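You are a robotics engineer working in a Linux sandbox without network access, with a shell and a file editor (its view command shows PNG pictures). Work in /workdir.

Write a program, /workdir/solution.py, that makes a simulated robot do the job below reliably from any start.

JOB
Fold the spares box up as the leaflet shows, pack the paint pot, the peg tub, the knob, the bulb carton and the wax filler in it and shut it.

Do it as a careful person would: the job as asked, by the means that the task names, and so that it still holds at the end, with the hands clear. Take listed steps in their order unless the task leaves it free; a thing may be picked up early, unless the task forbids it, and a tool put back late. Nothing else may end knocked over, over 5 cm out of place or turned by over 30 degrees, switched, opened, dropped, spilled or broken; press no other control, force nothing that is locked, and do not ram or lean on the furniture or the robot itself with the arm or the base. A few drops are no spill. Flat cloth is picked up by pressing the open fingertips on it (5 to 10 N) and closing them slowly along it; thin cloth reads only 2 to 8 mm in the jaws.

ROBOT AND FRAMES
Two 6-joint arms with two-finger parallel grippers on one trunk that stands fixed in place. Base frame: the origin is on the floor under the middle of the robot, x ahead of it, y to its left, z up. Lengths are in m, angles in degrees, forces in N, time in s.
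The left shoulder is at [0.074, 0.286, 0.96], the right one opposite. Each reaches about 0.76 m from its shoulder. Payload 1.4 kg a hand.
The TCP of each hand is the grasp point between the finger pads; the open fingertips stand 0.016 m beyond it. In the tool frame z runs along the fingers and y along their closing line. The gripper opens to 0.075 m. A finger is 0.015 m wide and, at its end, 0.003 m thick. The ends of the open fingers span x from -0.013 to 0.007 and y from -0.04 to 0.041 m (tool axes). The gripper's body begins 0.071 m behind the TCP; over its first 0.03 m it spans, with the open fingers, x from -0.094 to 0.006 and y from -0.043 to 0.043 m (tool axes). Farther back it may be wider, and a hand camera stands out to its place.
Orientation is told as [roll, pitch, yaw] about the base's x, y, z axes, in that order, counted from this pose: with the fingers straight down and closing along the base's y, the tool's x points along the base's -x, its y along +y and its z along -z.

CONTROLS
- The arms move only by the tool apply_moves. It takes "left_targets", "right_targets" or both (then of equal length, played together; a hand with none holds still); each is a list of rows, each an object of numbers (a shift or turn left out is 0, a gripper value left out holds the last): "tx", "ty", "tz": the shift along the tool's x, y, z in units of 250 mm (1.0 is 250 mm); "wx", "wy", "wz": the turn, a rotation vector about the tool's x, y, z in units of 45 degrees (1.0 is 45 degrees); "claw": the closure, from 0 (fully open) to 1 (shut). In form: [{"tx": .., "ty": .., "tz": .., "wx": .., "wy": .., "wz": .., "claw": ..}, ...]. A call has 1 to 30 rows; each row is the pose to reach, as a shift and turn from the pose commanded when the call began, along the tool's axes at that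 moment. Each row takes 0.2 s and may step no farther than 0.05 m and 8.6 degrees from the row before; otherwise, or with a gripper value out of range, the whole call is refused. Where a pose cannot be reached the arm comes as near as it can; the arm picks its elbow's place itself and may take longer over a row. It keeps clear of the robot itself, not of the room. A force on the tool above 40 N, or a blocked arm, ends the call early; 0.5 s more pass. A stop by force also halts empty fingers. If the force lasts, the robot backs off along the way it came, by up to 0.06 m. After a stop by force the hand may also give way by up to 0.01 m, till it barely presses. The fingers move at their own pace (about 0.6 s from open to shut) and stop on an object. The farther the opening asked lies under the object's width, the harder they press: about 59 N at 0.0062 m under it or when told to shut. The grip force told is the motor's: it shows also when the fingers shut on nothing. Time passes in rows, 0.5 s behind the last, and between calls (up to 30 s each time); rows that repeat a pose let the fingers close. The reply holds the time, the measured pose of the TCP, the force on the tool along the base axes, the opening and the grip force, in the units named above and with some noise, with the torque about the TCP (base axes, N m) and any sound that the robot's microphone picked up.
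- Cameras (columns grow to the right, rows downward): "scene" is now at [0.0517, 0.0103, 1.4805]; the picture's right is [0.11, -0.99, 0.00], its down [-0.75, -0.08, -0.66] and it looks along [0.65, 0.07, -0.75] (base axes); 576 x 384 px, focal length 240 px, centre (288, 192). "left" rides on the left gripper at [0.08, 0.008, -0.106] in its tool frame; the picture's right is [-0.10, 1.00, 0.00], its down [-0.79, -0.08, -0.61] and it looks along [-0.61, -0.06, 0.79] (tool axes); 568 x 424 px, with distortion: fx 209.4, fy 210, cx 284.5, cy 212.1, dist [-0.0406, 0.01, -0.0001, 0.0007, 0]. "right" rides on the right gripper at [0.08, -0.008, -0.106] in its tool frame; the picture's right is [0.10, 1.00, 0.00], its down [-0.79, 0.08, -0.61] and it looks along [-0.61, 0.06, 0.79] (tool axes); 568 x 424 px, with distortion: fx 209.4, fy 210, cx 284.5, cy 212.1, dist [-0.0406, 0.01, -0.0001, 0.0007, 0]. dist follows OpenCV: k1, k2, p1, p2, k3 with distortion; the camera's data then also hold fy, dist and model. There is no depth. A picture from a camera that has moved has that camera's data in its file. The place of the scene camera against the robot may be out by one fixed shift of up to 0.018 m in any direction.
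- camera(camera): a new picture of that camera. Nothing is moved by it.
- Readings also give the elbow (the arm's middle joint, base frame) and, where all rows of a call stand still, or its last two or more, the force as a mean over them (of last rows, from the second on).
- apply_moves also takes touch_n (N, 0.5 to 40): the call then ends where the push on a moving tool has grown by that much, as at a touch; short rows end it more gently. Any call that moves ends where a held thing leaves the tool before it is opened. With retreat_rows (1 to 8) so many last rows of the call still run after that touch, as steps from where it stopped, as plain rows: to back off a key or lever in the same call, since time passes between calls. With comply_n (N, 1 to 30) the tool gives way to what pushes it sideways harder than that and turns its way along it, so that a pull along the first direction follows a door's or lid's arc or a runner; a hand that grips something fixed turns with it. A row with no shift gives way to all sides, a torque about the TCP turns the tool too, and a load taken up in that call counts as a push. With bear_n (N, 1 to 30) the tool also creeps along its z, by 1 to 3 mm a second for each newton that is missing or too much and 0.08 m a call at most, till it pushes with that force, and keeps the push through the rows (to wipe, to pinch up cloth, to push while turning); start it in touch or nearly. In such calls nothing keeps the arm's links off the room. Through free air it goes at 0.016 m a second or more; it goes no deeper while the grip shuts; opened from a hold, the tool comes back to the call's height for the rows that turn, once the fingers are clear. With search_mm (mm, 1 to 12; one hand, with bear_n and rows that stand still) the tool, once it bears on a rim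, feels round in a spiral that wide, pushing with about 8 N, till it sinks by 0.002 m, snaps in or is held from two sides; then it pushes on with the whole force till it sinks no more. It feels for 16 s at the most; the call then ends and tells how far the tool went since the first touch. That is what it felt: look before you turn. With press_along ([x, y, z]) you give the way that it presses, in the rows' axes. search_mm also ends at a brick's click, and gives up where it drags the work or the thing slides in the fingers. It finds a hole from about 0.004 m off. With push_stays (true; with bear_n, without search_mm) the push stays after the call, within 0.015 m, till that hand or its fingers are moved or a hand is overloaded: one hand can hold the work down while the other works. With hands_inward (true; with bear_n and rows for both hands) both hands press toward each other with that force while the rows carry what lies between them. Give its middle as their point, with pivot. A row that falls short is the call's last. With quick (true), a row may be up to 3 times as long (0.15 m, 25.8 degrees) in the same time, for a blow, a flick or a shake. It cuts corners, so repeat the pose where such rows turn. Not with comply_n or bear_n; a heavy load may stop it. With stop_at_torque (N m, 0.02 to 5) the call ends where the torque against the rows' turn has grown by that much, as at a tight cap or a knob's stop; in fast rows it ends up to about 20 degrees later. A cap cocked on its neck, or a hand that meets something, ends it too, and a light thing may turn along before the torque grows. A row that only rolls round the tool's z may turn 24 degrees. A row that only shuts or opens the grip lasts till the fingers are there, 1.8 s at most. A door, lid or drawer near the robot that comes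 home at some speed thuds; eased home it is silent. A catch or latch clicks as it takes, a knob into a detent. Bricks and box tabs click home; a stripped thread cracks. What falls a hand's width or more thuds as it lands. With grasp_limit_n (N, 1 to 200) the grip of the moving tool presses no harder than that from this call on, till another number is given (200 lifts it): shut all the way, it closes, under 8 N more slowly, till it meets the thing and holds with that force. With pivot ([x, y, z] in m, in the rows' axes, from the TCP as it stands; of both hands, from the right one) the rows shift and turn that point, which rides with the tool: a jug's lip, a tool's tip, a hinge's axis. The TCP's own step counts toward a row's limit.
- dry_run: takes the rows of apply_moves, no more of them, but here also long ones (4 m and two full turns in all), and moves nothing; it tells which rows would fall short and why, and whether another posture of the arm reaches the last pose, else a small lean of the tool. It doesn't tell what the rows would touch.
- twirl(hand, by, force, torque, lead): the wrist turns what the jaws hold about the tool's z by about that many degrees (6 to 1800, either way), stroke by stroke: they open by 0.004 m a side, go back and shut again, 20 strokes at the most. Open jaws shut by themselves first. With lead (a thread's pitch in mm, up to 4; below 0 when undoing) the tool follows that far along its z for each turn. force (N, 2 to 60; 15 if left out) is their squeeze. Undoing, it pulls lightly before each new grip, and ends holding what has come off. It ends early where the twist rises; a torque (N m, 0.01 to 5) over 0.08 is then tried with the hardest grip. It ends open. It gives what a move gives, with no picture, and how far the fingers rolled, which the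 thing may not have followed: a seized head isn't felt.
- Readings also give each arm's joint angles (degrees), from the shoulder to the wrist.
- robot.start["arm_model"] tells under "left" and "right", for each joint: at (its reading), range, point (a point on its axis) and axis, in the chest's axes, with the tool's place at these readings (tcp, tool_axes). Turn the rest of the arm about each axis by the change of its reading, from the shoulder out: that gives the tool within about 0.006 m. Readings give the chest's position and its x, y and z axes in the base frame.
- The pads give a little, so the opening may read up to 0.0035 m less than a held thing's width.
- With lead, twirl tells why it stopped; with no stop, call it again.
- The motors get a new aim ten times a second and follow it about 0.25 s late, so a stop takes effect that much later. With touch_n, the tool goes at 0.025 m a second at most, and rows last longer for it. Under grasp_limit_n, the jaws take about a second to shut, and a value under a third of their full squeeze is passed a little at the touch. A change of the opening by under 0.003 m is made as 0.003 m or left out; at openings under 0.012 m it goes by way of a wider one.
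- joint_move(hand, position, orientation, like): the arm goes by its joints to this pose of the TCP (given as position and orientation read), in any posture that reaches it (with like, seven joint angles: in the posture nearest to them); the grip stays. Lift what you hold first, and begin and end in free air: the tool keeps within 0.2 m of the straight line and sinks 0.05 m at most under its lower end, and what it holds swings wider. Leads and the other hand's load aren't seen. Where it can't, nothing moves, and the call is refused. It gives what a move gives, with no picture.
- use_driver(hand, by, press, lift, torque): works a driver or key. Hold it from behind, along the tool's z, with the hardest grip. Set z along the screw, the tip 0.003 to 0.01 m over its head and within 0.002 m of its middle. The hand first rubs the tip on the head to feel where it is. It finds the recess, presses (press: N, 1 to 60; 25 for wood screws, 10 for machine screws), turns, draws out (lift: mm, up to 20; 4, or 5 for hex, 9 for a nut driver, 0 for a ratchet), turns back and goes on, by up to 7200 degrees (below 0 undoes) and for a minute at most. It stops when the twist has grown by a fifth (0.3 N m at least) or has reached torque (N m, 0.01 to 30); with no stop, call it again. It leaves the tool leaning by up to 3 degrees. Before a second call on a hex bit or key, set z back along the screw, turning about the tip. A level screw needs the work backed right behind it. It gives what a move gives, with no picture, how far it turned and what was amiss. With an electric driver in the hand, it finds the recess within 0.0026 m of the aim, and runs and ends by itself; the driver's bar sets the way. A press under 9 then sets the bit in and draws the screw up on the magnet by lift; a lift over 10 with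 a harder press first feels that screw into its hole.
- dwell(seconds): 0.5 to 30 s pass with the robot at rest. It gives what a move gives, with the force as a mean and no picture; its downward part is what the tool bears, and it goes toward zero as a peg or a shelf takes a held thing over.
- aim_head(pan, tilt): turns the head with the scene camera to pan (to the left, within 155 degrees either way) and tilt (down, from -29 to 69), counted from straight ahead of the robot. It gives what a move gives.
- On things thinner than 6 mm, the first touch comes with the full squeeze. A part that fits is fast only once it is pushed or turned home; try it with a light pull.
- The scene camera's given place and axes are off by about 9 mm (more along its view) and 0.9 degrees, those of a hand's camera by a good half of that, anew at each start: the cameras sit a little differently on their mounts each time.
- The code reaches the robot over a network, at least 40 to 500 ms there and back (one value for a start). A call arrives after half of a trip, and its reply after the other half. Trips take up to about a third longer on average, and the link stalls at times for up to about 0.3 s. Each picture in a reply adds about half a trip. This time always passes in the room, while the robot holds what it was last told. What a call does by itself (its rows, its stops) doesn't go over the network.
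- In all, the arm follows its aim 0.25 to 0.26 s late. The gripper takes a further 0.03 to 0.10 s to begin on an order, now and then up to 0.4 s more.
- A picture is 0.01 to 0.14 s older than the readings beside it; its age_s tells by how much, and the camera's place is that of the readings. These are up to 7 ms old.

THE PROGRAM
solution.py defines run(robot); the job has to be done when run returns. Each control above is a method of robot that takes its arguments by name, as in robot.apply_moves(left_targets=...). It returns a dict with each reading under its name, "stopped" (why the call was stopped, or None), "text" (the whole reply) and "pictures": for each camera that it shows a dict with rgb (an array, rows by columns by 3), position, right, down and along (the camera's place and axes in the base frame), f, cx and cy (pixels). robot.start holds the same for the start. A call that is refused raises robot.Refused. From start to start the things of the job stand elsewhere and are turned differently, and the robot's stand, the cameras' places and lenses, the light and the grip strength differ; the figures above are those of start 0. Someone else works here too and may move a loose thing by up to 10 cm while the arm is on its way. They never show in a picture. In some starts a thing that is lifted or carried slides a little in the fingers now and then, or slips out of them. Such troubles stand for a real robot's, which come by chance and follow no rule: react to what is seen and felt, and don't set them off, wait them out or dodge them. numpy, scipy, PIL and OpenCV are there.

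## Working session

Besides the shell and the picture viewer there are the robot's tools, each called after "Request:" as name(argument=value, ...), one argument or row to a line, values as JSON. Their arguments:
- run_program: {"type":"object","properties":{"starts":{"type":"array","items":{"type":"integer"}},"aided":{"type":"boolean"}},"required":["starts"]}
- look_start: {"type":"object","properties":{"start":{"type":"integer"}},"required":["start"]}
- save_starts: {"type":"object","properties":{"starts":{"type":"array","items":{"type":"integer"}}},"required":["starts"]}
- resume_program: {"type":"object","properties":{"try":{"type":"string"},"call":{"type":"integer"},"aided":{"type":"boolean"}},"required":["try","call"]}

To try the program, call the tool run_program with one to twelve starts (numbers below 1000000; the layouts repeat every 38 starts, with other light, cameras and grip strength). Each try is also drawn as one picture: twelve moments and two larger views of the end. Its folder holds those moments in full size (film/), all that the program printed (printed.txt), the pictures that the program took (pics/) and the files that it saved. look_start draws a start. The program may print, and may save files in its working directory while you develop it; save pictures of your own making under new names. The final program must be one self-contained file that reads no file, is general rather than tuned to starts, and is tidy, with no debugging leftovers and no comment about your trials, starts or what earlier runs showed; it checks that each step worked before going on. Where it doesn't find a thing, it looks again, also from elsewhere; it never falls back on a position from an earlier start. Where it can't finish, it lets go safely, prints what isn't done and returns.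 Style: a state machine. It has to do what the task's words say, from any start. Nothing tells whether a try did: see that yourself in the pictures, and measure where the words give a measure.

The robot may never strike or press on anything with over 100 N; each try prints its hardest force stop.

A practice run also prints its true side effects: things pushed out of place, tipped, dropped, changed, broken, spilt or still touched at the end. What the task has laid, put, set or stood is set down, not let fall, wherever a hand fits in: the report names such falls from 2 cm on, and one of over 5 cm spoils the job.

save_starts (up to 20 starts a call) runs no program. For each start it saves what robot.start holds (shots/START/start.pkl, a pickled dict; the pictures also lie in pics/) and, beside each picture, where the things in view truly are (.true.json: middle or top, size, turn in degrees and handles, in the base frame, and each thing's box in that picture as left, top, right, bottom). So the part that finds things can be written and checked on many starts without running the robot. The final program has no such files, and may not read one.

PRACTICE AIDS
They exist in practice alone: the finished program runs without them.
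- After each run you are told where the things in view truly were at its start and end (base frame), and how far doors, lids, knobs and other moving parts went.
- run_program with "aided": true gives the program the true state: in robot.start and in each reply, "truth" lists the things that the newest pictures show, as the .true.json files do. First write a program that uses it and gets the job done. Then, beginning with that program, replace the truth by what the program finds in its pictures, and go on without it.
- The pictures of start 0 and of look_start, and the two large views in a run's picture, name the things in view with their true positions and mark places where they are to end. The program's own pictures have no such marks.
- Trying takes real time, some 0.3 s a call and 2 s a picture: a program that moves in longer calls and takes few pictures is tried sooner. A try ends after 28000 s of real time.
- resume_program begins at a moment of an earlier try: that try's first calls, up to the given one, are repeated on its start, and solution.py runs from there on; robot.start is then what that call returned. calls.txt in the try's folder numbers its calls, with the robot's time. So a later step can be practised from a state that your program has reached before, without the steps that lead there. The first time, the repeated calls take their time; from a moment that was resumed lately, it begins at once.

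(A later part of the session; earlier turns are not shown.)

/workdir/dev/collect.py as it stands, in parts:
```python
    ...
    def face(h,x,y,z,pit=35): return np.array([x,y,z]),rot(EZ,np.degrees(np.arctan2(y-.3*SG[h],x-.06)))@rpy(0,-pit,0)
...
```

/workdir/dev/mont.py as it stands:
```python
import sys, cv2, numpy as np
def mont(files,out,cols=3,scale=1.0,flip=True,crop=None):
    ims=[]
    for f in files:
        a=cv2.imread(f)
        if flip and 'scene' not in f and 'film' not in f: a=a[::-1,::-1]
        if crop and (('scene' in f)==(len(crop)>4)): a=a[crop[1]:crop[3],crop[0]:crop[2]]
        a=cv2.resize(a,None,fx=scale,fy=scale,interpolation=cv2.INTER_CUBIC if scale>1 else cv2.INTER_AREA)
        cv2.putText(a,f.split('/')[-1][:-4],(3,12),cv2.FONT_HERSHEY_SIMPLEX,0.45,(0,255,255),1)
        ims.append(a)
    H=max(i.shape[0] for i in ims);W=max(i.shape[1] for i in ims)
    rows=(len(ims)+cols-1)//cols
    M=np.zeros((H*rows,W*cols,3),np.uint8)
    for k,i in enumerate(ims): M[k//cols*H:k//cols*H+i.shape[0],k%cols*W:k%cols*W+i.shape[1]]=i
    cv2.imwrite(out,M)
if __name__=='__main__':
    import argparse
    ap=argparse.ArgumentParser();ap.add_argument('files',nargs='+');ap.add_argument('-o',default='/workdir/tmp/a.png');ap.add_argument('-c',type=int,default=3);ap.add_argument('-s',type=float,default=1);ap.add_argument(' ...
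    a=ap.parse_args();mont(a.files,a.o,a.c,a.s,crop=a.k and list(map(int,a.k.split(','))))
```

Request:
run_program(
  starts=[0,2,3,4,5,6,7,9,10,11,12,13],
  aided=true,
)

```text
start 0: the program ran to its end; ended at 73 s after 44 calls; force stops 0; side effects: none; picture: runs/056_start0/film.png
truly, at the start (base frame, m): spares box middle [0.429, 0.099, 0.741], turned -107.0 degrees; paint pot middle [0.576, -0.233, 0.77], turned -67.0 degrees; spares box inside top [0.431, 0.098, 0.743], turned -107.0 degrees; peg tub middle [0.589, -0.319, 0.765], turned -67.0 degrees; knob middle [0.496, -0.268, 0.766], turned -67.0 degrees; bulb carton middle [0.501, -0.355, 0.768], turned -59.0 degrees; wax filler middle [0.409, -0.327, 0.762], turned -72.0 degrees; spares box right front ear middle [0.294, 0.004, 0.741], turned to -0.0 degrees (shut 90.0, open 0.0); spares box wall top middle [0.308, 0.136, 0.741], turned to -0.0 degrees (shut 90.0, open 0.0); spares box inner wall middle [0.283, 0.144, 0.741], turned to 0.0 degrees (shut 90.0, open 0.0); spares box front wall middle [0.334, 0.128, 0.741], turned to -0.0 degrees (shut 90.0, open 0.0); spares box right side middle [0.392, -0.026, 0.741], turned to 0.0 degrees (shut 90.0, open 0.0); spares box left front ear middle [0.369, 0.253, 0.741], turned to -0.0 degrees (shut 90.0, open 0.0); spares box right back ear middle [0.487, -0.054, 0.741], turned to 0.0 degrees (shut 90.0, open 0.0); spares box back wall middle [0.525, 0.07, 0.741], turned to -0.0 degrees (shut 90.0, open 0.0); spares box left side middle [0.467, 0.223, 0.741], turned to 0.0 degrees (shut 90.0, open 0.0)
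truly, at the end (base frame, m): spares box middle [0.429, 0.099, 0.741], turned -107.0 degrees; paint pot middle [0.576, -0.233, 0.77], turned -67.0 degrees; spares box inside top [0.431, 0.098, 0.743], turned -107.0 degrees; peg tub middle [0.589, -0.319, 0.765], turned -67.0 degrees; knob middle [0.496, -0.268, 0.766], turned -67.0 degrees; bulb carton middle [0.501, -0.355, 0.768], turned -59.0 degrees; wax filler middle [0.409, -0.327, 0.762], turned -72.0 degrees; spares box left front ear middle [0.369, 0.253, 0.741], turned to -0.0 degrees (shut 90.0, open 0.0); spares board middle [0.508, -0.308, 0.746], turned -67.0 degrees; spares box left side middle [0.467, 0.223, 0.741], turned to 0.0 degrees (shut 90.0, open 0.0); spares box inner wall middle [0.283, 0.144, 0.741], turned to 0.0 degrees (shut 90.0, open 0.0); spares box wall top middle [0.308, 0.136, 0.741], turned to -0.0 degrees (shut 90.0, open 0.0)
truly, parts that move: spares box right front ear turns from 90 (shut) to 0 (open) degrees: -0 at the start, -0 to -0 on the way, -0 at the end; spares box wall top turns from 90 (shut) to 0 (open) degrees: -0 at the start, -0 to -0 on the way, -0 at the end; spares box inner wall turns from 90 (shut) to 0 (open) degrees: 0 at the start, 0 to 0 on the way, 0 at the end; spares box front wall turns from 90 (shut) to 0 (open) degrees: -0 at the start, -0 to -0 on the way, -0 at the end; spares box right side turns from 90 (shut) to 0 (open) degrees: 0 at the start, 0 to 0 on the way, 0 at the end; spares box left front ear turns from 90 (shut) to 0 (open) degrees: -0 at the start, -0 to -0 on the way, -0 at the end; spares box right back ear turns from 90 (shut) to 0 (open) degrees: 0 at the start, 0 to 0 on the way, 0 at the end; spares box back wall turns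 from 90 (shut) to 0 (open) degrees: -0 at the start, -0 to -0 on the way, -0 at the end

start 2: the program ran to its end; ended at 64 s after 44 calls; force stops 0; side effects: none; picture: runs/056_start2/film.png
truly, at the start (base frame, m): spares box middle [0.39, 0.115, 0.741], turned -103.0 degrees; paint pot middle [0.747, -0.27, 0.77], turned -131.0 degrees; spares box inside top [0.392, 0.115, 0.743], turned -103.0 degrees; peg tub middle [0.675, -0.319, 0.765], turned -131.0 degrees; knob middle [0.681, -0.213, 0.766], turned -131.0 degrees; bulb carton middle [0.605, -0.255, 0.768], turned -123.0 degrees; wax filler middle [0.591, -0.161, 0.762], turned -136.0 degrees; spares box right front ear middle [0.26, 0.012, 0.741], turned to -0.0 degrees (shut 90.0, open 0.0); spares box front wall middle [0.292, 0.138, 0.741], turned to -0.0 degrees (shut 90.0, open 0.0); spares box wall top middle [0.266, 0.145, 0.741], turned to -0.0 degrees (shut 90.0, open 0.0); spares box inner wall middle [0.241, 0.151, 0.741], turned to -0.0 degrees (shut 90.0, open 0.0); spares box right side middle [0.36, -0.012, 0.741], turned to 0.0 degrees (shut 90.0, open 0.0); spares box right back ear middle [0.457, -0.034, 0.741], turned to 0.0 degrees (shut 90.0, open 0.0); spares box left front ear middle [0.321, 0.265, 0.741], turned to -0.0 degrees (shut 90.0, open 0.0); spares box back wall middle [0.488, 0.092, 0.741], turned to -0.0 degrees (shut 90.0, open 0.0); spares box left side middle [0.42, 0.242, 0.741], turned to 0.0 degrees (shut 90.0, open 0.0)
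truly, at the end (base frame, m): spares box middle [0.39, 0.115, 0.741], turned -103.0 degrees; paint pot middle [0.747, -0.27, 0.77], turned -131.0 degrees; spares box inside top [0.392, 0.115, 0.743], turned -103.0 degrees; peg tub middle [0.675, -0.319, 0.765], turned -131.0 degrees; knob middle [0.681, -0.213, 0.766], turned -131.0 degrees; bulb carton middle [0.605, -0.255, 0.768], turned -123.0 degrees; wax filler middle [0.591, -0.161, 0.762], turned -136.0 degrees; spares box left front ear middle [0.321, 0.265, 0.741], turned to -0.0 degrees (shut 90.0, open 0.0); spares box left side middle [0.42, 0.242, 0.741], turned to 0.0 degrees (shut 90.0, open 0.0); spares box inner wall middle [0.241, 0.151, 0.741], turned to -0.0 degrees (shut 90.0, open 0.0); spares box wall top middle [0.266, 0.145, 0.741], turned to -0.0 degrees (shut 90.0, open 0.0); spares box front wall middle [0.292, 0.138, 0.741], turned to -0.0 degrees (shut 90.0, open 0.0)
truly, parts that move: spares box right front ear turns from 90 (shut) to 0 (open) degrees: -0 at the start, -0 to -0 on the way, -0 at the end; spares box front wall turns from 90 (shut) to 0 (open) degrees: -0 at the start, -0 to -0 on the way, -0 at the end; spares box wall top turns from 90 (shut) to 0 (open) degrees: -0 at the start, -0 to -0 on the way, -0 at the end; spares box inner wall turns from 90 (shut) to 0 (open) degrees: -0 at the start, -0 to -0 on the way, -0 at the end; spares box right side turns from 90 (shut) to 0 (open) degrees: 0 at the start, 0 to 0 on the way, 0 at the end; spares box right back ear turns from 90 (shut) to 0 (open) degrees: 0 at the start, 0 to 0 on the way, 0 at the end; spares box left front ear turns from 90 (shut) to 0 (open) degrees: -0 at the start, -0 to -0 on the way, -0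 at the end; spares box back wall turns from 90 (shut) to 0 (open) degrees: -0 at the start, -0 to -0 on the way, -0 at the end

start 3: the program ran to its end; ended at 58 s after 44 calls; force stops 0; side effects: none; picture: runs/056_start3/film.png
truly, at the start (base frame, m): spares box middle [0.397, 0.215, 0.741], turned -80.0 degrees; paint pot middle [0.462, -0.095, 0.77], turned 35.0 degrees; spares box inside top [0.398, 0.215, 0.743], turned -80.0 degrees; peg tub middle [0.544, -0.064, 0.765], turned 35.0 degrees; knob middle [0.512, -0.166, 0.766], turned 35.0 degrees; bulb carton middle [0.597, -0.143, 0.768], turned 43.0 degrees; wax filler middle [0.588, -0.238, 0.762], turned 30.0 degrees; spares box right front ear middle [0.319, 0.069, 0.741], turned to -0.0 degrees (shut 90.0, open 0.0); spares box front wall middle [0.298, 0.197, 0.741], turned to -0.0 degrees (shut 90.0, open 0.0); spares box wall top middle [0.271, 0.192, 0.741], turned to -0.0 degrees (shut 90.0, open 0.0); spares box inner wall middle [0.246, 0.187, 0.741], turned to -0.0 degrees (shut 90.0, open 0.0); spares box right side middle [0.42, 0.087, 0.741], turned to 0.0 degrees (shut 90.0, open 0.0); spares box left front ear middle [0.272, 0.324, 0.741], turned to -0.0 degrees (shut 90.0, open 0.0); spares box right back ear middle [0.518, 0.105, 0.741], turned to 0.0 degrees (shut 90.0, open 0.0); spares box back wall middle [0.495, 0.233, 0.741], turned to -0.0 degrees (shut 90.0, open 0.0); spares box left side middle [0.373, 0.343, 0.741], turned to 0.0 degrees (shut 90.0, open 0.0)
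truly, at the end (base frame, m): spares box middle [0.397, 0.215, 0.741], turned -80.0 degrees; paint pot middle [0.462, -0.095, 0.77], turned 35.0 degrees; spares box inside top [0.398, 0.215, 0.743], turned -80.0 degrees; peg tub middle [0.544, -0.064, 0.765], turned 35.0 degrees; knob middle [0.512, -0.166, 0.766], turned 35.0 degrees; bulb carton middle [0.597, -0.143, 0.768], turned 43.0 degrees; wax filler middle [0.588, -0.238, 0.762], turned 30.0 degrees; spares box left front ear middle [0.272, 0.324, 0.741], turned to -0.0 degrees (shut 90.0, open 0.0); spares box left side middle [0.373, 0.343, 0.741], turned to 0.0 degrees (shut 90.0, open 0.0); spares box left back ear middle [0.471, 0.361, 0.741], turned to 0.0 degrees (shut 90.0, open 0.0); spares box front wall middle [0.298, 0.197, 0.741], turned to -0.0 degrees (shut 90.0, open 0.0); spares box wall top middle [0.271, 0.192, 0.741], turned to -0.0 degrees (shut 90.0, open 0.0); spares box inner wall middle [0.246, 0.187, 0.741], turned to -0.0 degrees (shut 90.0, open 0.0)
truly, parts that move: spares box right front ear turns from 90 (shut) to 0 (open) degrees: -0 at the start, -0 to -0 on the way, -0 at the end; spares box front wall turns from 90 (shut) to 0 (open) degrees: -0 at the start, -0 to -0 on the way, -0 at the end; spares box wall top turns from 90 (shut) to 0 (open) degrees: -0 at the start, -0 to -0 on the way, -0 at the end; spares box inner wall turns from 90 (shut) to 0 (open) degrees: -0 at the start, -0 to -0 on the way, -0 at the end; spares box right side turns from 90 (shut) to 0 (open) degrees: 0 at the start, 0 to 0 on the way, 0 at the end; spares box left front ear turns from 90 (shut) to 0 (open) degrees: -0 at the start, -0 to -0 on the way, -0 at the end; spares box right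 back ear turns from 90 (shut) to 0 (open) degrees: 0 at the start, 0 to 0 on the way, 0 at the end; spares box back wall turns from 90 (shut) to 0 (open) degrees: -0 at the start, -0 to -0 on the way, -0 at the end

start 4: the program ran to its end; ended at 70 s after 44 calls; force stops 0; side effects: none; picture: runs/056_start4/film.png
truly, at the start (base frame, m): spares box middle [0.382, 0.057, 0.741], turned -77.0 degrees; paint pot middle [0.702, -0.299, 0.77], turned -142.0 degrees; spares box inside top [0.384, 0.057, 0.743], turned -77.0 degrees; peg tub middle [0.622, -0.332, 0.765], turned -142.0 degrees; knob middle [0.649, -0.23, 0.766], turned -142.0 degrees; bulb carton middle [0.566, -0.256, 0.768], turned -134.0 degrees; wax filler middle [0.571, -0.16, 0.762], turned -147.0 degrees; spares box front wall middle [0.285, 0.035, 0.741], turned to -0.0 degrees (shut 90.0, open 0.0); spares box wall top middle [0.258, 0.029, 0.741], turned to -0.0 degrees (shut 90.0, open 0.0); spares box inner wall middle [0.233, 0.023, 0.741], turned to 0.0 degrees (shut 90.0, open 0.0); spares box left front ear middle [0.254, 0.161, 0.741], turned to -0.0 degrees (shut 90.0, open 0.0); spares box left side middle [0.354, 0.184, 0.741], turned to 0.0 degrees (shut 90.0, open 0.0); spares box back wall middle [0.48, 0.079, 0.741], turned to -0.0 degrees (shut 90.0, open 0.0); spares box right front ear middle [0.311, -0.093, 0.741], turned to -0.0 degrees (shut 90.0, open 0.0); spares box right side middle [0.411, -0.07, 0.741], turned to 0.0 degrees (shut 90.0, open 0.0); spares box left back ear middle [0.451, 0.205, 0.741], turned to 0.0 degrees (shut 90.0, open 0.0)
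truly, at the end (base frame, m): spares box middle [0.382, 0.057, 0.741], turned -77.0 degrees; paint pot middle [0.702, -0.299, 0.77], turned -142.0 degrees; spares box inside top [0.384, 0.057, 0.743], turned -77.0 degrees; peg tub middle [0.622, -0.332, 0.765], turned -142.0 degrees; knob middle [0.649, -0.23, 0.766], turned -142.0 degrees; bulb carton middle [0.566, -0.256, 0.768], turned -134.0 degrees; wax filler middle [0.571, -0.16, 0.762], turned -147.0 degrees; spares box left side middle [0.354, 0.184, 0.741], turned to 0.0 degrees (shut 90.0, open 0.0); spares box left front ear middle [0.254, 0.161, 0.741], turned to -0.0 degrees (shut 90.0, open 0.0)
truly, parts that move: spares box front wall turns from 90 (shut) to 0 (open) degrees: -0 at the start, -0 to -0 on the way, -0 at the end; spares box wall top turns from 90 (shut) to 0 (open) degrees: -0 at the start, -0 to -0 on the way, -0 at the end; spares box inner wall turns from 90 (shut) to 0 (open) degrees: 0 at the start, 0 to 0 on the way, 0 at the end; spares box left front ear turns from 90 (shut) to 0 (open) degrees: -0 at the start, -0 to -0 on the way, -0 at the end; spares box left side turns from 90 (shut) to 0 (open) degrees: 0 at the start, 0 to 0 on the way, 0 at the end; spares box back wall turns from 90 (shut) to 0 (open) degrees: -0 at the start, -0 to -0 on the way, -0 at the end; spares box right front ear turns from 90 (shut) to 0 (open) degrees: -0 at the start, -0 to -0 on the way, -0 at the end; spares box right side turns from 90 (shut) to 0 (open) degrees: 0 at the start, 0 to 0 on the way, 0 at the end

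start 5: the program ran to its end; ended at 74 s after 44 calls; force stops 0; side effects: none; picture: runs/056_start5/film.png
truly, at the start (base frame, m): spares box middle [0.411, 0.16, 0.741], turned -59.0 degrees; paint pot middle [0.542, -0.094, 0.77], turned 60.0 degrees; spares box inside top [0.412, 0.161, 0.743], turned -59.0 degrees; peg tub middle [0.603, -0.033, 0.765], turned 60.0 degrees; knob middle [0.617, -0.138, 0.766], turned 60.0 degrees; bulb carton middle [0.684, -0.082, 0.768], turned 68.0 degrees; wax filler middle [0.716, -0.173, 0.762], turned 55.0 degrees; spares box front wall middle [0.325, 0.108, 0.741], turned to -0.0 degrees (shut 90.0, open 0.0); spares box wall top middle [0.302, 0.094, 0.741], turned to -0.0 degrees (shut 90.0, open 0.0); spares box inner wall middle [0.28, 0.08, 0.741], turned to 0.0 degrees (shut 90.0, open 0.0); spares box left front ear middle [0.256, 0.218, 0.741], turned to -0.0 degrees (shut 90.0, open 0.0); spares box left side middle [0.343, 0.271, 0.741], turned to 0.0 degrees (shut 90.0, open 0.0); spares box right front ear middle [0.391, -0.005, 0.741], turned to -0.0 degrees (shut 90.0, open 0.0); spares box right side middle [0.478, 0.049, 0.741], turned to 0.0 degrees (shut 90.0, open 0.0); spares box back wall middle [0.496, 0.212, 0.741], turned to -0.0 degrees (shut 90.0, open 0.0); spares box left back ear middle [0.428, 0.323, 0.741], turned to 0.0 degrees (shut 90.0, open 0.0)
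truly, at the end (base frame, m): spares box middle [0.411, 0.16, 0.741], turned -59.0 degrees; paint pot middle [0.542, -0.094, 0.77], turned 60.0 degrees; spares box inside top [0.412, 0.161, 0.743], turned -59.0 degrees; peg tub middle [0.603, -0.033, 0.765], turned 60.0 degrees; knob middle [0.617, -0.138, 0.766], turned 60.0 degrees; bulb carton middle [0.684, -0.082, 0.768], turned 68.0 degrees; wax filler middle [0.716, -0.173, 0.762], turned 55.0 degrees; box leaflet middle [0.35, 0.608, 0.873], turned -56.0 degrees; spares box left side middle [0.343, 0.271, 0.741], turned to 0.0 degrees (shut 90.0, open 0.0); spares box left back ear middle [0.428, 0.323, 0.741], turned to 0.0 degrees (shut 90.0, open 0.0); spares box left front ear middle [0.256, 0.218, 0.741], turned to -0.0 degrees (shut 90.0, open 0.0); spares box left lid wing middle [0.518, 0.365, 0.741], turned to 0.0 degrees (shut 90.0, open 0.0)
truly, parts that move: spares box front wall turns from 90 (shut) to 0 (open) degrees: -0 at the start, -0 to -0 on the way, -0 at the end; spares box wall top turns from 90 (shut) to 0 (open) degrees: -0 at the start, -0 to -0 on the way, -0 at the end; spares box inner wall turns from 90 (shut) to 0 (open) degrees: 0 at the start, 0 to 0 on the way, 0 at the end; spares box left front ear turns from 90 (shut) to 0 (open) degrees: -0 at the start, -0 to -0 on the way, -0 at the end; spares box left side turns from 90 (shut) to 0 (open) degrees: 0 at the start, 0 to 0 on the way, 0 at the end; spares box right front ear turns from 90 (shut) to 0 (open) degrees: -0 at the start, -0 to -0 on the way, -0 at the end; spares box right side turns from 90 (shut) to 0 (open) degrees: 0 at the start, 0 to 0 on the way, 0 at the end; spares box back wall turns from 90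 (shut) to 0 (open) degrees: -0 at the start, -0 to -0 on the way, -0 at the end

start 6: the program ran to its end; ended at 77 s after 44 calls; force stops 0; side effects: none; picture: runs/056_start6/film.png
truly, at the start (base frame, m): spares box middle [0.36, 0.024, 0.741], turned -104.0 degrees; paint pot middle [0.669, -0.222, 0.77], turned -80.0 degrees; spares box inside top [0.362, 0.024, 0.743], turned -104.0 degrees; peg tub middle [0.662, -0.309, 0.765], turned -80.0 degrees; knob middle [0.583, -0.238, 0.766], turned -80.0 degrees; bulb carton middle [0.568, -0.324, 0.768], turned -72.0 degrees; wax filler middle [0.485, -0.276, 0.762], turned -85.0 degrees; spares box front wall middle [0.263, 0.049, 0.741], turned to -0.0 degrees (shut 90.0, open 0.0); spares box wall top middle [0.237, 0.056, 0.741], turned to -0.0 degrees (shut 90.0, open 0.0); spares box inner wall middle [0.211, 0.063, 0.741], turned to -0.0 degrees (shut 90.0, open 0.0); spares box right front ear middle [0.229, -0.076, 0.741], turned to -0.0 degrees (shut 90.0, open 0.0); spares box right side middle [0.328, -0.102, 0.741], turned to 0.0 degrees (shut 90.0, open 0.0); spares box left front ear middle [0.293, 0.176, 0.741], turned to -0.0 degrees (shut 90.0, open 0.0); spares box left side middle [0.392, 0.151, 0.741], turned to 0.0 degrees (shut 90.0, open 0.0); spares box back wall middle [0.457, 0.0, 0.741], turned to -0.0 degrees (shut 90.0, open 0.0); spares box right back ear middle [0.424, -0.126, 0.741], turned to 0.0 degrees (shut 90.0, open 0.0)
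truly, at the end (base frame, m): spares box middle [0.36, 0.024, 0.741], turned -104.0 degrees; paint pot middle [0.669, -0.222, 0.77], turned -80.0 degrees; spares box inside top [0.362, 0.024, 0.743], turned -104.0 degrees; peg tub middle [0.662, -0.309, 0.765], turned -80.0 degrees; knob middle [0.583, -0.238, 0.766], turned -80.0 degrees; bulb carton middle [0.568, -0.324, 0.768], turned -72.0 degrees; wax filler middle [0.485, -0.276, 0.762], turned -85.0 degrees; spares box left front ear middle [0.293, 0.176, 0.741], turned to -0.0 degrees (shut 90.0, open 0.0); box leaflet middle [0.647, 0.386, 0.873], turned -97.0 degrees
truly, parts that move: spares box front wall turns from 90 (shut) to 0 (open) degrees: -0 at the start, -0 to -0 on the way, -0 at the end; spares box wall top turns from 90 (shut) to 0 (open) degrees: -0 at the start, -0 to -0 on the way, -0 at the end; spares box inner wall turns from 90 (shut) to 0 (open) degrees: -0 at the start, -0 to -0 on the way, -0 at the end; spares box right front ear turns from 90 (shut) to 0 (open) degrees: -0 at the start, -0 to -0 on the way, -0 at the end; spares box right side turns from 90 (shut) to 0 (open) degrees: 0 at the start, 0 to 0 on the way, 0 at the end; spares box left front ear turns from 90 (shut) to 0 (open) degrees: -0 at the start, -0 to -0 on the way, -0 at the end; spares box left side turns from 90 (shut) to 0 (open) degrees: 0 at the start, 0 to 0 on the way, 0 at the end; spares box back wall turns from 90 (shut) to 0 (open) degrees: -0 at the start, -0 to -0 on the way, -0 at the end

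start 7: the program ran to its end; ended at 65 s after 44 calls; force stops 0; side effects: none; picture: runs/056_start7/film.png
truly, at the start (base frame, m): spares box middle [0.364, 0.002, 0.741], turned -85.0 degrees; paint pot middle [0.453, -0.379, 0.77], turned -139.0 degrees; spares box inside top [0.366, 0.002, 0.743], turned -85.0 degrees; peg tub middle [0.376, -0.417, 0.765], turned -139.0 degrees; knob middle [0.396, -0.313, 0.766], turned -139.0 degrees; bulb carton middle [0.315, -0.344, 0.768], turned -131.0 degrees; wax filler middle [0.314, -0.248, 0.762], turned -144.0 degrees; spares box front wall middle [0.264, -0.008, 0.741], turned to -0.0 degrees (shut 90.0, open 0.0); spares box wall top middle [0.238, -0.01, 0.741], turned to -0.0 degrees (shut 90.0, open 0.0); spares box inner wall middle [0.211, -0.013, 0.741], turned to 0.0 degrees (shut 90.0, open 0.0); spares box right front ear middle [0.275, -0.137, 0.741], turned to -0.0 degrees (shut 90.0, open 0.0); spares board middle [0.361, -0.337, 0.746], turned -139.0 degrees; spares box left front ear middle [0.25, 0.122, 0.741], turned to -0.0 degrees (shut 90.0, open 0.0); spares box right side middle [0.377, -0.128, 0.741], turned to 0.0 degrees (shut 90.0, open 0.0); spares box left side middle [0.352, 0.132, 0.741], turned to 0.0 degrees (shut 90.0, open 0.0); spares box back wall middle [0.464, 0.011, 0.741], turned to -0.0 degrees (shut 90.0, open 0.0)
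truly, at the end (base frame, m): spares box middle [0.364, 0.002, 0.741], turned -85.0 degrees; paint pot middle [0.453, -0.379, 0.77], turned -139.0 degrees; spares box inside top [0.366, 0.002, 0.743], turned -85.0 degrees; peg tub middle [0.376, -0.417, 0.765], turned -139.0 degrees; knob middle [0.396, -0.313, 0.766], turned -139.0 degrees; bulb carton middle [0.315, -0.344, 0.768], turned -131.0 degrees; wax filler middle [0.314, -0.248, 0.762], turned -144.0 degrees; spares board middle [0.361, -0.337, 0.746], turned -139.0 degrees; box leaflet middle [0.588, 0.396, 0.873], turned -85.0 degrees; spares box right front ear middle [0.275, -0.137, 0.741], turned to -0.0 degrees (shut 90.0, open 0.0)
truly, parts that move: spares box front wall turns from 90 (shut) to 0 (open) degrees: -0 at the start, -0 to -0 on the way, -0 at the end; spares box wall top turns from 90 (shut) to 0 (open) degrees: -0 at the start, -0 to -0 on the way, -0 at the end; spares box inner wall turns from 90 (shut) to 0 (open) degrees: 0 at the start, 0 to 0 on the way, 0 at the end; spares box right front ear turns from 90 (shut) to 0 (open) degrees: -0 at the start, -0 to -0 on the way, -0 at the end; spares box left front ear turns from 90 (shut) to 0 (open) degrees: -0 at the start, -0 to -0 on the way, -0 at the end; spares box right side turns from 90 (shut) to 0 (open) degrees: 0 at the start, 0 to 0 on the way, 0 at the end; spares box left side turns from 90 (shut) to 0 (open) degrees: 0 at the start, 0 to 0 on the way, 0 at the end; spares box back wall turns from 90 (shut) to 0 (open) degrees: -0 at the start, -0 to -0 on the way, -0 at the end

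start 9: the program ran to its end; ended at 67 s after 44 calls; force stops 0; side effects: none; picture: runs/056_start9/film.png
truly, at the start (base frame, m): spares box middle [0.334, 0.22, 0.741], turned -62.0 degrees; paint pot middle [0.488, -0.136, 0.77], turned 99.0 degrees; spares box inside top [0.336, 0.221, 0.743], turned -62.0 degrees; peg tub middle [0.496, -0.049, 0.765], turned 99.0 degrees; knob middle [0.574, -0.122, 0.766], turned 99.0 degrees; bulb carton middle [0.59, -0.036, 0.768], turned 107.0 degrees; wax filler middle [0.672, -0.086, 0.762], turned 94.0 degrees; spares box front wall middle [0.245, 0.174, 0.741], turned to -0.0 degrees (shut 90.0, open 0.0); spares box wall top middle [0.221, 0.161, 0.741], turned to -0.0 degrees (shut 90.0, open 0.0); spares box inner wall middle [0.198, 0.149, 0.741], turned to -0.0 degrees (shut 90.0, open 0.0); spares box right front ear middle [0.303, 0.057, 0.741], turned to -0.0 degrees (shut 90.0, open 0.0); spares box right side middle [0.394, 0.105, 0.741], turned to 0.0 degrees (shut 90.0, open 0.0); spares box back wall middle [0.423, 0.266, 0.741], turned to -0.0 degrees (shut 90.0, open 0.0); spares box left front ear middle [0.183, 0.288, 0.741], turned to -0.0 degrees (shut 90.0, open 0.0); spares box left side middle [0.274, 0.335, 0.741], turned to 0.0 degrees (shut 90.0, open 0.0); spares box right back ear middle [0.483, 0.151, 0.741], turned to 0.0 degrees (shut 90.0, open 0.0)
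truly, at the end (base frame, m): spares box middle [0.334, 0.22, 0.741], turned -62.0 degrees; paint pot middle [0.488, -0.136, 0.77], turned 99.0 degrees; spares box inside top [0.336, 0.221, 0.743], turned -62.0 degrees; peg tub middle [0.496, -0.049, 0.765], turned 99.0 degrees; knob middle [0.574, -0.122, 0.766], turned 99.0 degrees; bulb carton middle [0.59, -0.036, 0.768], turned 107.0 degrees; wax filler middle [0.672, -0.086, 0.762], turned 94.0 degrees; spares box left side middle [0.274, 0.335, 0.741], turned to 0.0 degrees (shut 90.0, open 0.0); spares box left back ear middle [0.362, 0.381, 0.741], turned to 0.0 degrees (shut 90.0, open 0.0); spares box left front ear middle [0.183, 0.288, 0.741], turned to -0.0 degrees (shut 90.0, open 0.0); spares box left lid wing middle [0.454, 0.418, 0.741], turned to 0.0 degrees (shut 90.0, open 0.0); spares box back wall middle [0.423, 0.266, 0.741], turned to -0.0 degrees (shut 90.0, open 0.0); spares box front wall middle [0.245, 0.174, 0.741], turned to -0.0 degrees (shut 90.0, open 0.0); spares box lid middle [0.507, 0.31, 0.741], turned to 0.0 degrees (shut 90.0, open 0.0); spares box wall top middle [0.221, 0.161, 0.741], turned to -0.0 degrees (shut 90.0, open 0.0); spares box inner wall middle [0.198, 0.149, 0.741], turned to -0.0 degrees (shut 90.0, open 0.0)
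truly, parts that move: spares box front wall turns from 90 (shut) to 0 (open) degrees: -0 at the start, -0 to -0 on the way, -0 at the end; spares box wall top turns from 90 (shut) to 0 (open) degrees: -0 at the start, -0 to -0 on the way, -0 at the end; spares box inner wall turns from 90 (shut) to 0 (open) degrees: -0 at the start, -0 to -0 on the way, -0 at the end; spares box right front ear turns from 90 (shut) to 0 (open) degrees: -0 at the start, -0 to -0 on the way, -0 at the end; spares box right side turns from 90 (shut) to 0 (open) degrees: 0 at the start, 0 to 0 on the way, 0 at the end; spares box back wall turns from 90 (shut) to 0 (open) degrees: -0 at the start, -0 to -0 on the way, -0 at the end; spares box left front ear turns from 90 (shut) to 0 (open) degrees: -0 at the start, -0 to -0 on the way, -0 at the end; spares box left side turns from 90 (shut) to 0 (open) degrees: 0 at the start, 0 to 0 on the way, 0 at the end

start 10: the program ran to its end; ended at 59 s after 44 calls; force stops 0; side effects: none; picture: runs/056_start10/film.png
truly, at the start (base frame, m): spares box middle [0.37, 0.186, 0.741], turned -70.0 degrees; paint pot middle [0.625, -0.079, 0.77], turned -94.0 degrees; spares box inside top [0.372, 0.187, 0.743], turned -70.0 degrees; peg tub middle [0.597, -0.161, 0.765], turned -94.0 degrees; knob middle [0.538, -0.073, 0.766], turned -94.0 degrees; bulb carton middle [0.503, -0.153, 0.768], turned -86.0 degrees; wax filler middle [0.434, -0.087, 0.762], turned -99.0 degrees; spares box front wall middle [0.276, 0.153, 0.741], turned to -0.0 degrees (shut 90.0, open 0.0); spares box wall top middle [0.25, 0.144, 0.741], turned to -0.0 degrees (shut 90.0, open 0.0); spares box inner wall middle [0.226,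 0.135, 0.741], turned to -0.0 degrees (shut 90.0, open 0.0); spares box right front ear middle [0.318, 0.029, 0.741], turned to -0.0 degrees (shut 90.0, open 0.0); spares box right side middle [0.414, 0.064, 0.741], turned to 0.0 degrees (shut 90.0, open 0.0); spares box left front ear middle [0.23, 0.274, 0.741], turned to -0.0 degrees (shut 90.0, open 0.0); spares box left side middle [0.326, 0.309, 0.741], turned to 0.0 degrees (shut 90.0, open 0.0); spares box back wall middle [0.465, 0.22, 0.741], turned to -0.0 degrees (shut 90.0, open 0.0); spares box right back ear middle [0.508, 0.098, 0.741], turned to 0.0 degrees (shut 90.0, open 0.0)
truly, at the end (base frame, m): spares box middle [0.37, 0.186, 0.741], turned -70.0 degrees; paint pot middle [0.625, -0.079, 0.77], turned -94.0 degrees; spares box inside top [0.372, 0.187, 0.743], turned -70.0 degrees; peg tub middle [0.597, -0.161, 0.765], turned -94.0 degrees; knob middle [0.538, -0.073, 0.766], turned -94.0 degrees; bulb carton middle [0.503, -0.153, 0.768], turned -86.0 degrees; wax filler middle [0.434, -0.087, 0.762], turned -99.0 degrees; spares box left side middle [0.326, 0.309, 0.741], turned to 0.0 degrees (shut 90.0, open 0.0); spares box left front ear middle [0.23, 0.274, 0.741], turned to -0.0 degrees (shut 90.0, open 0.0); spares box left back ear middle [0.42, 0.342, 0.741], turned to 0.0 degrees (shut 90.0, open 0.0); spares box left lid wing middle [0.516, 0.366, 0.741], turned to 0.0 degrees (shut 90.0, open 0.0)
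truly, parts that move: spares box front wall turns from 90 (shut) to 0 (open) degrees: -0 at the start, -0 to -0 on the way, -0 at the end; spares box wall top turns from 90 (shut) to 0 (open) degrees: -0 at the start, -0 to -0 on the way, -0 at the end; spares box inner wall turns from 90 (shut) to 0 (open) degrees: -0 at the start, -0 to -0 on the way, -0 at the end; spares box right front ear turns from 90 (shut) to 0 (open) degrees: -0 at the start, -0 to -0 on the way, -0 at the end; spares box right side turns from 90 (shut) to 0 (open) degrees: 0 at the start, 0 to 0 on the way, 0 at the end; spares box left front ear turns from 90 (shut) to 0 (open) degrees: -0 at the start, -0 to -0 on the way, -0 at the end; spares box left side turns from 90 (shut) to 0 (open) degrees: 0 at the start, 0 to 0 on the way, 0 at the end; spares box back wall turns from 90 (shut) to 0 (open) degrees: -0 at the start, -0 to -0 on the way, -0 at the end

start 11: the program ran to its end; ended at 64 s after 44 calls; force stops 0; side effects: none; picture: runs/056_start11/film.png
truly, at the start (base frame, m): spares box middle [0.274, 0.184, 0.741], turned -89.0 degrees; paint pot middle [0.499, -0.09, 0.77], turned -36.0 degrees; spares box inside top [0.276, 0.184, 0.743], turned -89.0 degrees; peg tub middle [0.554, -0.156, 0.765], turned -36.0 degrees; knob middle [0.448, -0.16, 0.766], turned -36.0 degrees; bulb carton middle [0.497, -0.232, 0.768], turned -28.0 degrees; wax filler middle [0.404, -0.256, 0.762], turned -41.0 degrees; spares box right side middle [0.276, 0.054, 0.741], turned to 0.0 degrees (shut 90.0, open 0.0); spares box right front ear middle [0.173, 0.053, 0.741], turned to -0.0 degrees (shut 90.0, open 0.0); spares box right back ear middle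 [0.375, 0.055, 0.741], turned to 0.0 degrees (shut 90.0, open 0.0); spares board middle [0.479, -0.189, 0.746], turned -36.0 degrees; spares box front wall middle [0.174, 0.183, 0.741], turned to -0.0 degrees (shut 90.0, open 0.0); spares box back wall middle [0.374, 0.185, 0.741], turned to -0.0 degrees (shut 90.0, open 0.0); spares box right lid wing middle [0.474, 0.067, 0.741], turned to 0.0 degrees (shut 90.0, open 0.0); spares box lid middle [0.469, 0.187, 0.741], turned to -0.0 degrees (shut 90.0, open 0.0); spares box left side middle [0.272, 0.314, 0.741], turned to 0.0 degrees (shut 90.0, open 0.0)
truly, at the end (base frame, m): spares box middle [0.274, 0.184, 0.741], turned -89.0 degrees; paint pot middle [0.499, -0.09, 0.77], turned -36.0 degrees; spares box inside top [0.276, 0.184, 0.743], turned -89.0 degrees; peg tub middle [0.554, -0.156, 0.765], turned -36.0 degrees; knob middle [0.448, -0.16, 0.766], turned -36.0 degrees; bulb carton middle [0.497, -0.232, 0.768], turned -28.0 degrees; wax filler middle [0.404, -0.256, 0.762], turned -41.0 degrees; spares box left side middle [0.272, 0.314, 0.741], turned to 0.0 degrees (shut 90.0, open 0.0); spares box left front ear middle [0.17, 0.313, 0.741], turned to -0.0 degrees (shut 90.0, open 0.0); spares box left back ear middle [0.372, 0.315, 0.741], turned to 0.0 degrees (shut 90.0, open 0.0); spares box left lid wing middle [0.471, 0.307, 0.741], turned to 0.0 degrees (shut 90.0, open 0.0); box leaflet middle [0.623, 0.538, 0.873], turned -96.0 degrees; spares box front wall middle [0.174, 0.183, 0.741], turned to -0.0 degrees (shut 90.0, open 0.0); spares box back wall middle [0.374, 0.185, 0.741], turned to -0.0 degrees (shut 90.0, open 0.0); spares box wall top middle [0.147, 0.182, 0.741], turned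 to -0.0 degrees (shut 90.0, open 0.0)
truly, parts that move: spares box right side turns from 90 (shut) to 0 (open) degrees: 0 at the start, 0 to 0 on the way, 0 at the end; spares box right front ear turns from 90 (shut) to 0 (open) degrees: -0 at the start, -0 to -0 on the way, -0 at the end; spares box right back ear turns from 90 (shut) to 0 (open) degrees: 0 at the start, 0 to 0 on the way, 0 at the end; spares box front wall turns from 90 (shut) to 0 (open) degrees: -0 at the start, -0 to -0 on the way, -0 at the end; spares box back wall turns from 90 (shut) to 0 (open) degrees: -0 at the start, -0 to -0 on the way, -0 at the end; spares box right lid wing turns from 90 (shut) to 0 (open) degrees: 0 at the start, 0 to 0 on the way, 0 at the end; spares box lid turns from 90 (shut) to 0 (open) degrees: -0 at the start, -0 to -0 on the way, -0 at the end; spares box left side turns from 90 (shut) to 0 (open) degrees: 0 at the start, 0 to 0 on the way, 0 at the end

start 12: the program ran to its end; ended at 64 s after 44 calls; force stops 0; side effects: none; picture: runs/056_start12/film.png
truly, at the start (base frame, m): spares box middle [0.418, 0.291, 0.741], turned -112.0 degrees; paint pot middle [0.64, -0.123, 0.77], turned -132.0 degrees; spares box inside top [0.419, 0.29, 0.743], turned -112.0 degrees; peg tub middle [0.567, -0.171, 0.765], turned -132.0 degrees; knob middle [0.575, -0.065, 0.766], turned -132.0 degrees; bulb carton middle [0.498, -0.106, 0.768], turned -124.0 degrees; wax filler middle [0.484, -0.011, 0.762], turned -137.0 degrees; spares box right side middle [0.369, 0.17, 0.741], turned to 0.0 degrees (shut 90.0, open 0.0); spares box right front ear middle [0.274, 0.208, 0.741], turned to -0.0 degrees (shut 90.0, open 0.0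); spares box right back ear middle [0.462, 0.133, 0.741], turned to 0.0 degrees (shut 90.0, open 0.0); spares box front wall middle [0.325, 0.328, 0.741], turned to -0.0 degrees (shut 90.0, open 0.0); spares box back wall middle [0.511, 0.253, 0.741], turned to -0.0 degrees (shut 90.0, open 0.0); spares box wall top middle [0.3, 0.338, 0.741], turned to -0.0 degrees (shut 90.0, open 0.0); spares box inner wall middle [0.276, 0.348, 0.741], turned to 0.0 degrees (shut 90.0, open 0.0); spares box right lid wing middle [0.557, 0.105, 0.741], turned to 0.0 degrees (shut 90.0, open 0.0); spares box lid middle [0.599, 0.217, 0.741], turned to 0.0 degrees (shut 90.0, open 0.0)
truly, at the end (base frame, m): spares box middle [0.418, 0.291, 0.741], turned -112.0 degrees; paint pot middle [0.64, -0.123, 0.77], turned -132.0 degrees; spares box inside top [0.419, 0.29, 0.743], turned -112.0 degrees; peg tub middle [0.567, -0.171, 0.765], turned -132.0 degrees; knob middle [0.575, -0.065, 0.766], turned -132.0 degrees; bulb carton middle [0.498, -0.106, 0.768], turned -124.0 degrees; wax filler middle [0.484, -0.011, 0.762], turned -137.0 degrees; spares box inner wall middle [0.276, 0.348, 0.741], turned to 0.0 degrees (shut 90.0, open 0.0); spares box left front ear middle [0.372, 0.45, 0.741], turned to -0.0 degrees (shut 90.0, open 0.0); spares box wall top middle [0.3, 0.338, 0.741], turned to -0.0 degrees (shut 90.0, open 0.0); spares box front wall middle [0.325, 0.328, 0.741], turned to -0.0 degrees (shut 90.0, open 0.0); spares box left side middle [0.467, 0.411, 0.741], turned to 0.0 degrees (shut 90.0, open 0.0); spares box right front ear middle [0.274, 0.208, 0.741], turned to -0.0 degrees (shut 90.0, open 0.0); spares box right side middle [0.369, 0.17, 0.741], turned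 to 0.0 degrees (shut 90.0, open 0.0); spares box left back ear middle [0.559, 0.374, 0.741], turned to 0.0 degrees (shut 90.0, open 0.0)
truly, parts that move: spares box right side turns from 90 (shut) to 0 (open) degrees: 0 at the start, 0 to 0 on the way, 0 at the end; spares box right front ear turns from 90 (shut) to 0 (open) degrees: -0 at the start, -0 to -0 on the way, -0 at the end; spares box right back ear turns from 90 (shut) to 0 (open) degrees: 0 at the start, 0 to 0 on the way, 0 at the end; spares box front wall turns from 90 (shut) to 0 (open) degrees: -0 at the start, -0 to -0 on the way, -0 at the end; spares box back wall turns from 90 (shut) to 0 (open) degrees: -0 at the start, -0 to -0 on the way, -0 at the end; spares box wall top turns from 90 (shut) to 0 (open) degrees: -0 at the start, -0 to -0 on the way, -0 at the end; spares box inner wall turns from 90 (shut) to 0 (open) degrees: 0 at the start, 0 to 0 on the way, 0 at the end; spares box right lid wing turns from 90 (shut) to 0 (open) degrees: 0 at the start, 0 to 0 on the way, 0 at the end

start 13: the program ran to its end; ended at 75 s after 44 calls; force stops 0; side effects: none; picture: runs/056_start13/film.png
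truly, at the start (base frame, m): spares box middle [0.348, 0.065, 0.741], turned -98.0 degrees; paint pot middle [0.548, -0.182, 0.77], turned -36.0 degrees; spares box inside top [0.35, 0.065, 0.743], turned -98.0 degrees; peg tub middle [0.602, -0.25, 0.765], turned -36.0 degrees; knob middle [0.496, -0.252, 0.766], turned -36.0 degrees; bulb carton middle [0.544, -0.325, 0.768], turned -28.0 degrees; wax filler middle [0.451, -0.347, 0.762], turned -41.0 degrees; spares box front wall middle [0.249, 0.079, 0.741], turned to -0.0 degrees (shut 90.0, open 0.0); spares box wall top middle [0.222, 0.083, 0.741], turned to -0.0 degrees (shut 90.0, open 0.0); spares box inner wall middle [0.196, 0.087, 0.741], turned to -0.0 degrees (shut 90.0, open 0.0); spares box right front ear middle [0.229, -0.049, 0.741], turned to -0.0 degrees (shut 90.0, open 0.0); spares box right side middle [0.33, -0.064, 0.741], turned to 0.0 degrees (shut 90.0, open 0.0); spares box left front ear middle [0.265, 0.208, 0.741], turned to -0.0 degrees (shut 90.0, open 0.0); spares box left side middle [0.366, 0.194, 0.741], turned to 0.0 degrees (shut 90.0, open 0.0); spares box back wall middle [0.447, 0.051, 0.741], turned to -0.0 degrees (shut 90.0, open 0.0); spares box right back ear middle [0.429, -0.077, 0.741], turned to 0.0 degrees (shut 90.0, open 0.0)
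truly, at the end (base frame, m): spares box middle [0.348, 0.065, 0.741], turned -98.0 degrees; paint pot middle [0.548, -0.182, 0.77], turned -36.0 degrees; spares box inside top [0.35, 0.065, 0.743], turned -98.0 degrees; peg tub middle [0.602, -0.25, 0.765], turned -36.0 degrees; knob middle [0.496, -0.252, 0.766], turned -36.0 degrees; bulb carton middle [0.544, -0.325, 0.768], turned -28.0 degrees; wax filler middle [0.451, -0.347, 0.762], turned -41.0 degrees; spares box left front ear middle [0.265, 0.208, 0.741], turned to -0.0 degrees (shut 90.0, open 0.0); spares box left side middle [0.366, 0.194, 0.741], turned to 0.0 degrees (shut 90.0, open 0.0); box leaflet middle [0.635, 0.443, 0.873], turned -88.0 degrees; spares board middle [0.527, -0.281, 0.746], turned -36.0 degrees
truly, parts that move: spares box front wall turns from 90 (shut) to 0 (open) degrees: -0 at the start, -0 to -0 on the way, -0 at the end; spares box wall top turns from 90 (shut) to 0 (open) degrees: -0 at the start, -0 to -0 on the way, -0 at the end; spares box inner wall turns from 90 (shut) to 0 (open) degrees: -0 at the start, -0 to -0 on the way, -0 at the end; spares box right front ear turns from 90 (shut) to 0 (open) degrees: -0 at the start, -0 to -0 on the way, -0 at the end; spares box right side turns from 90 (shut) to 0 (open) degrees: 0 at the start, 0 to 0 on the way, 0 at the end; spares box left front ear turns from 90 (shut) to 0 (open) degrees: -0 at the start, -0 to -0 on the way, -0 at the end; spares box left side turns from 90 (shut) to 0 (open) degrees: 0 at the start, 0 to 0 on the way, 0 at the end; spares box back wall turns from 90 (shut) to 0 (open) degrees: -0 at the start, -0 to -0 on the way, -0 at the end
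```

```bash
cd /workdir; grep -a "ODD\|STOP" runs/056*/log.txt | head; python3 dev/mont.py $(for k in 5 7 12; do ls runs/056_start$k/pics/*.png | sed -n '4p;5p;20p'; done) -c 3 -s 0.9
```

```text
(no output)
```

View /workdir/tmp/a.png

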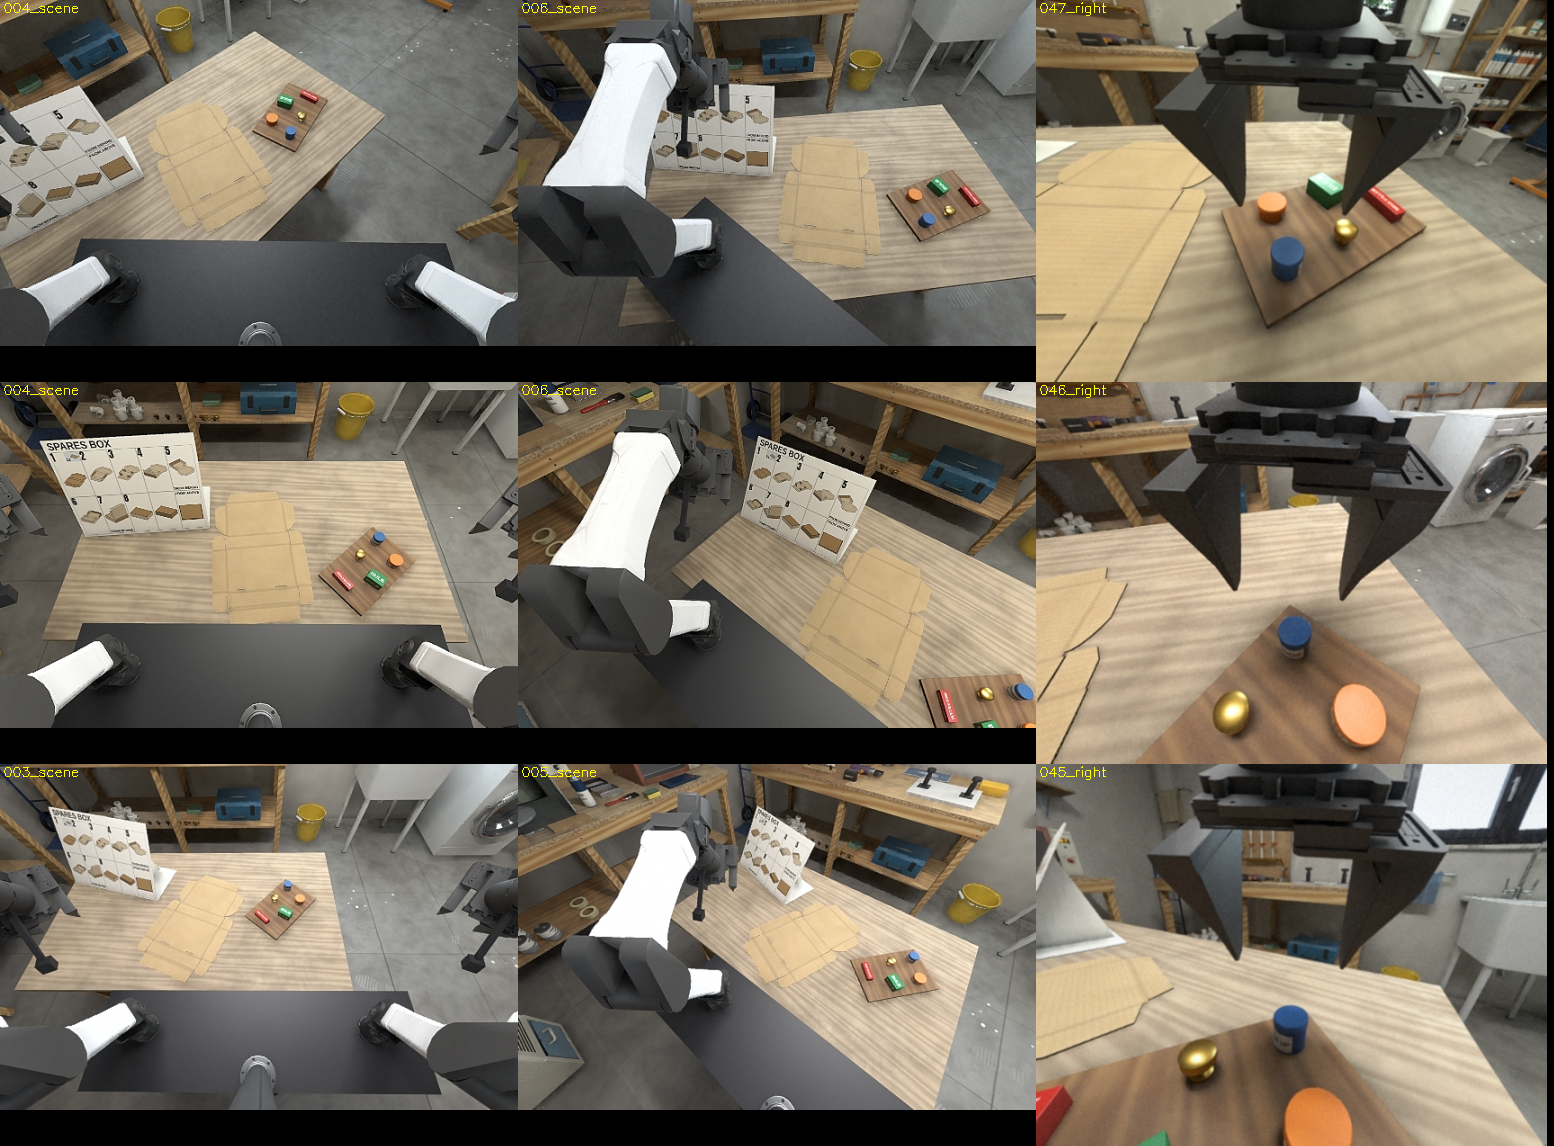

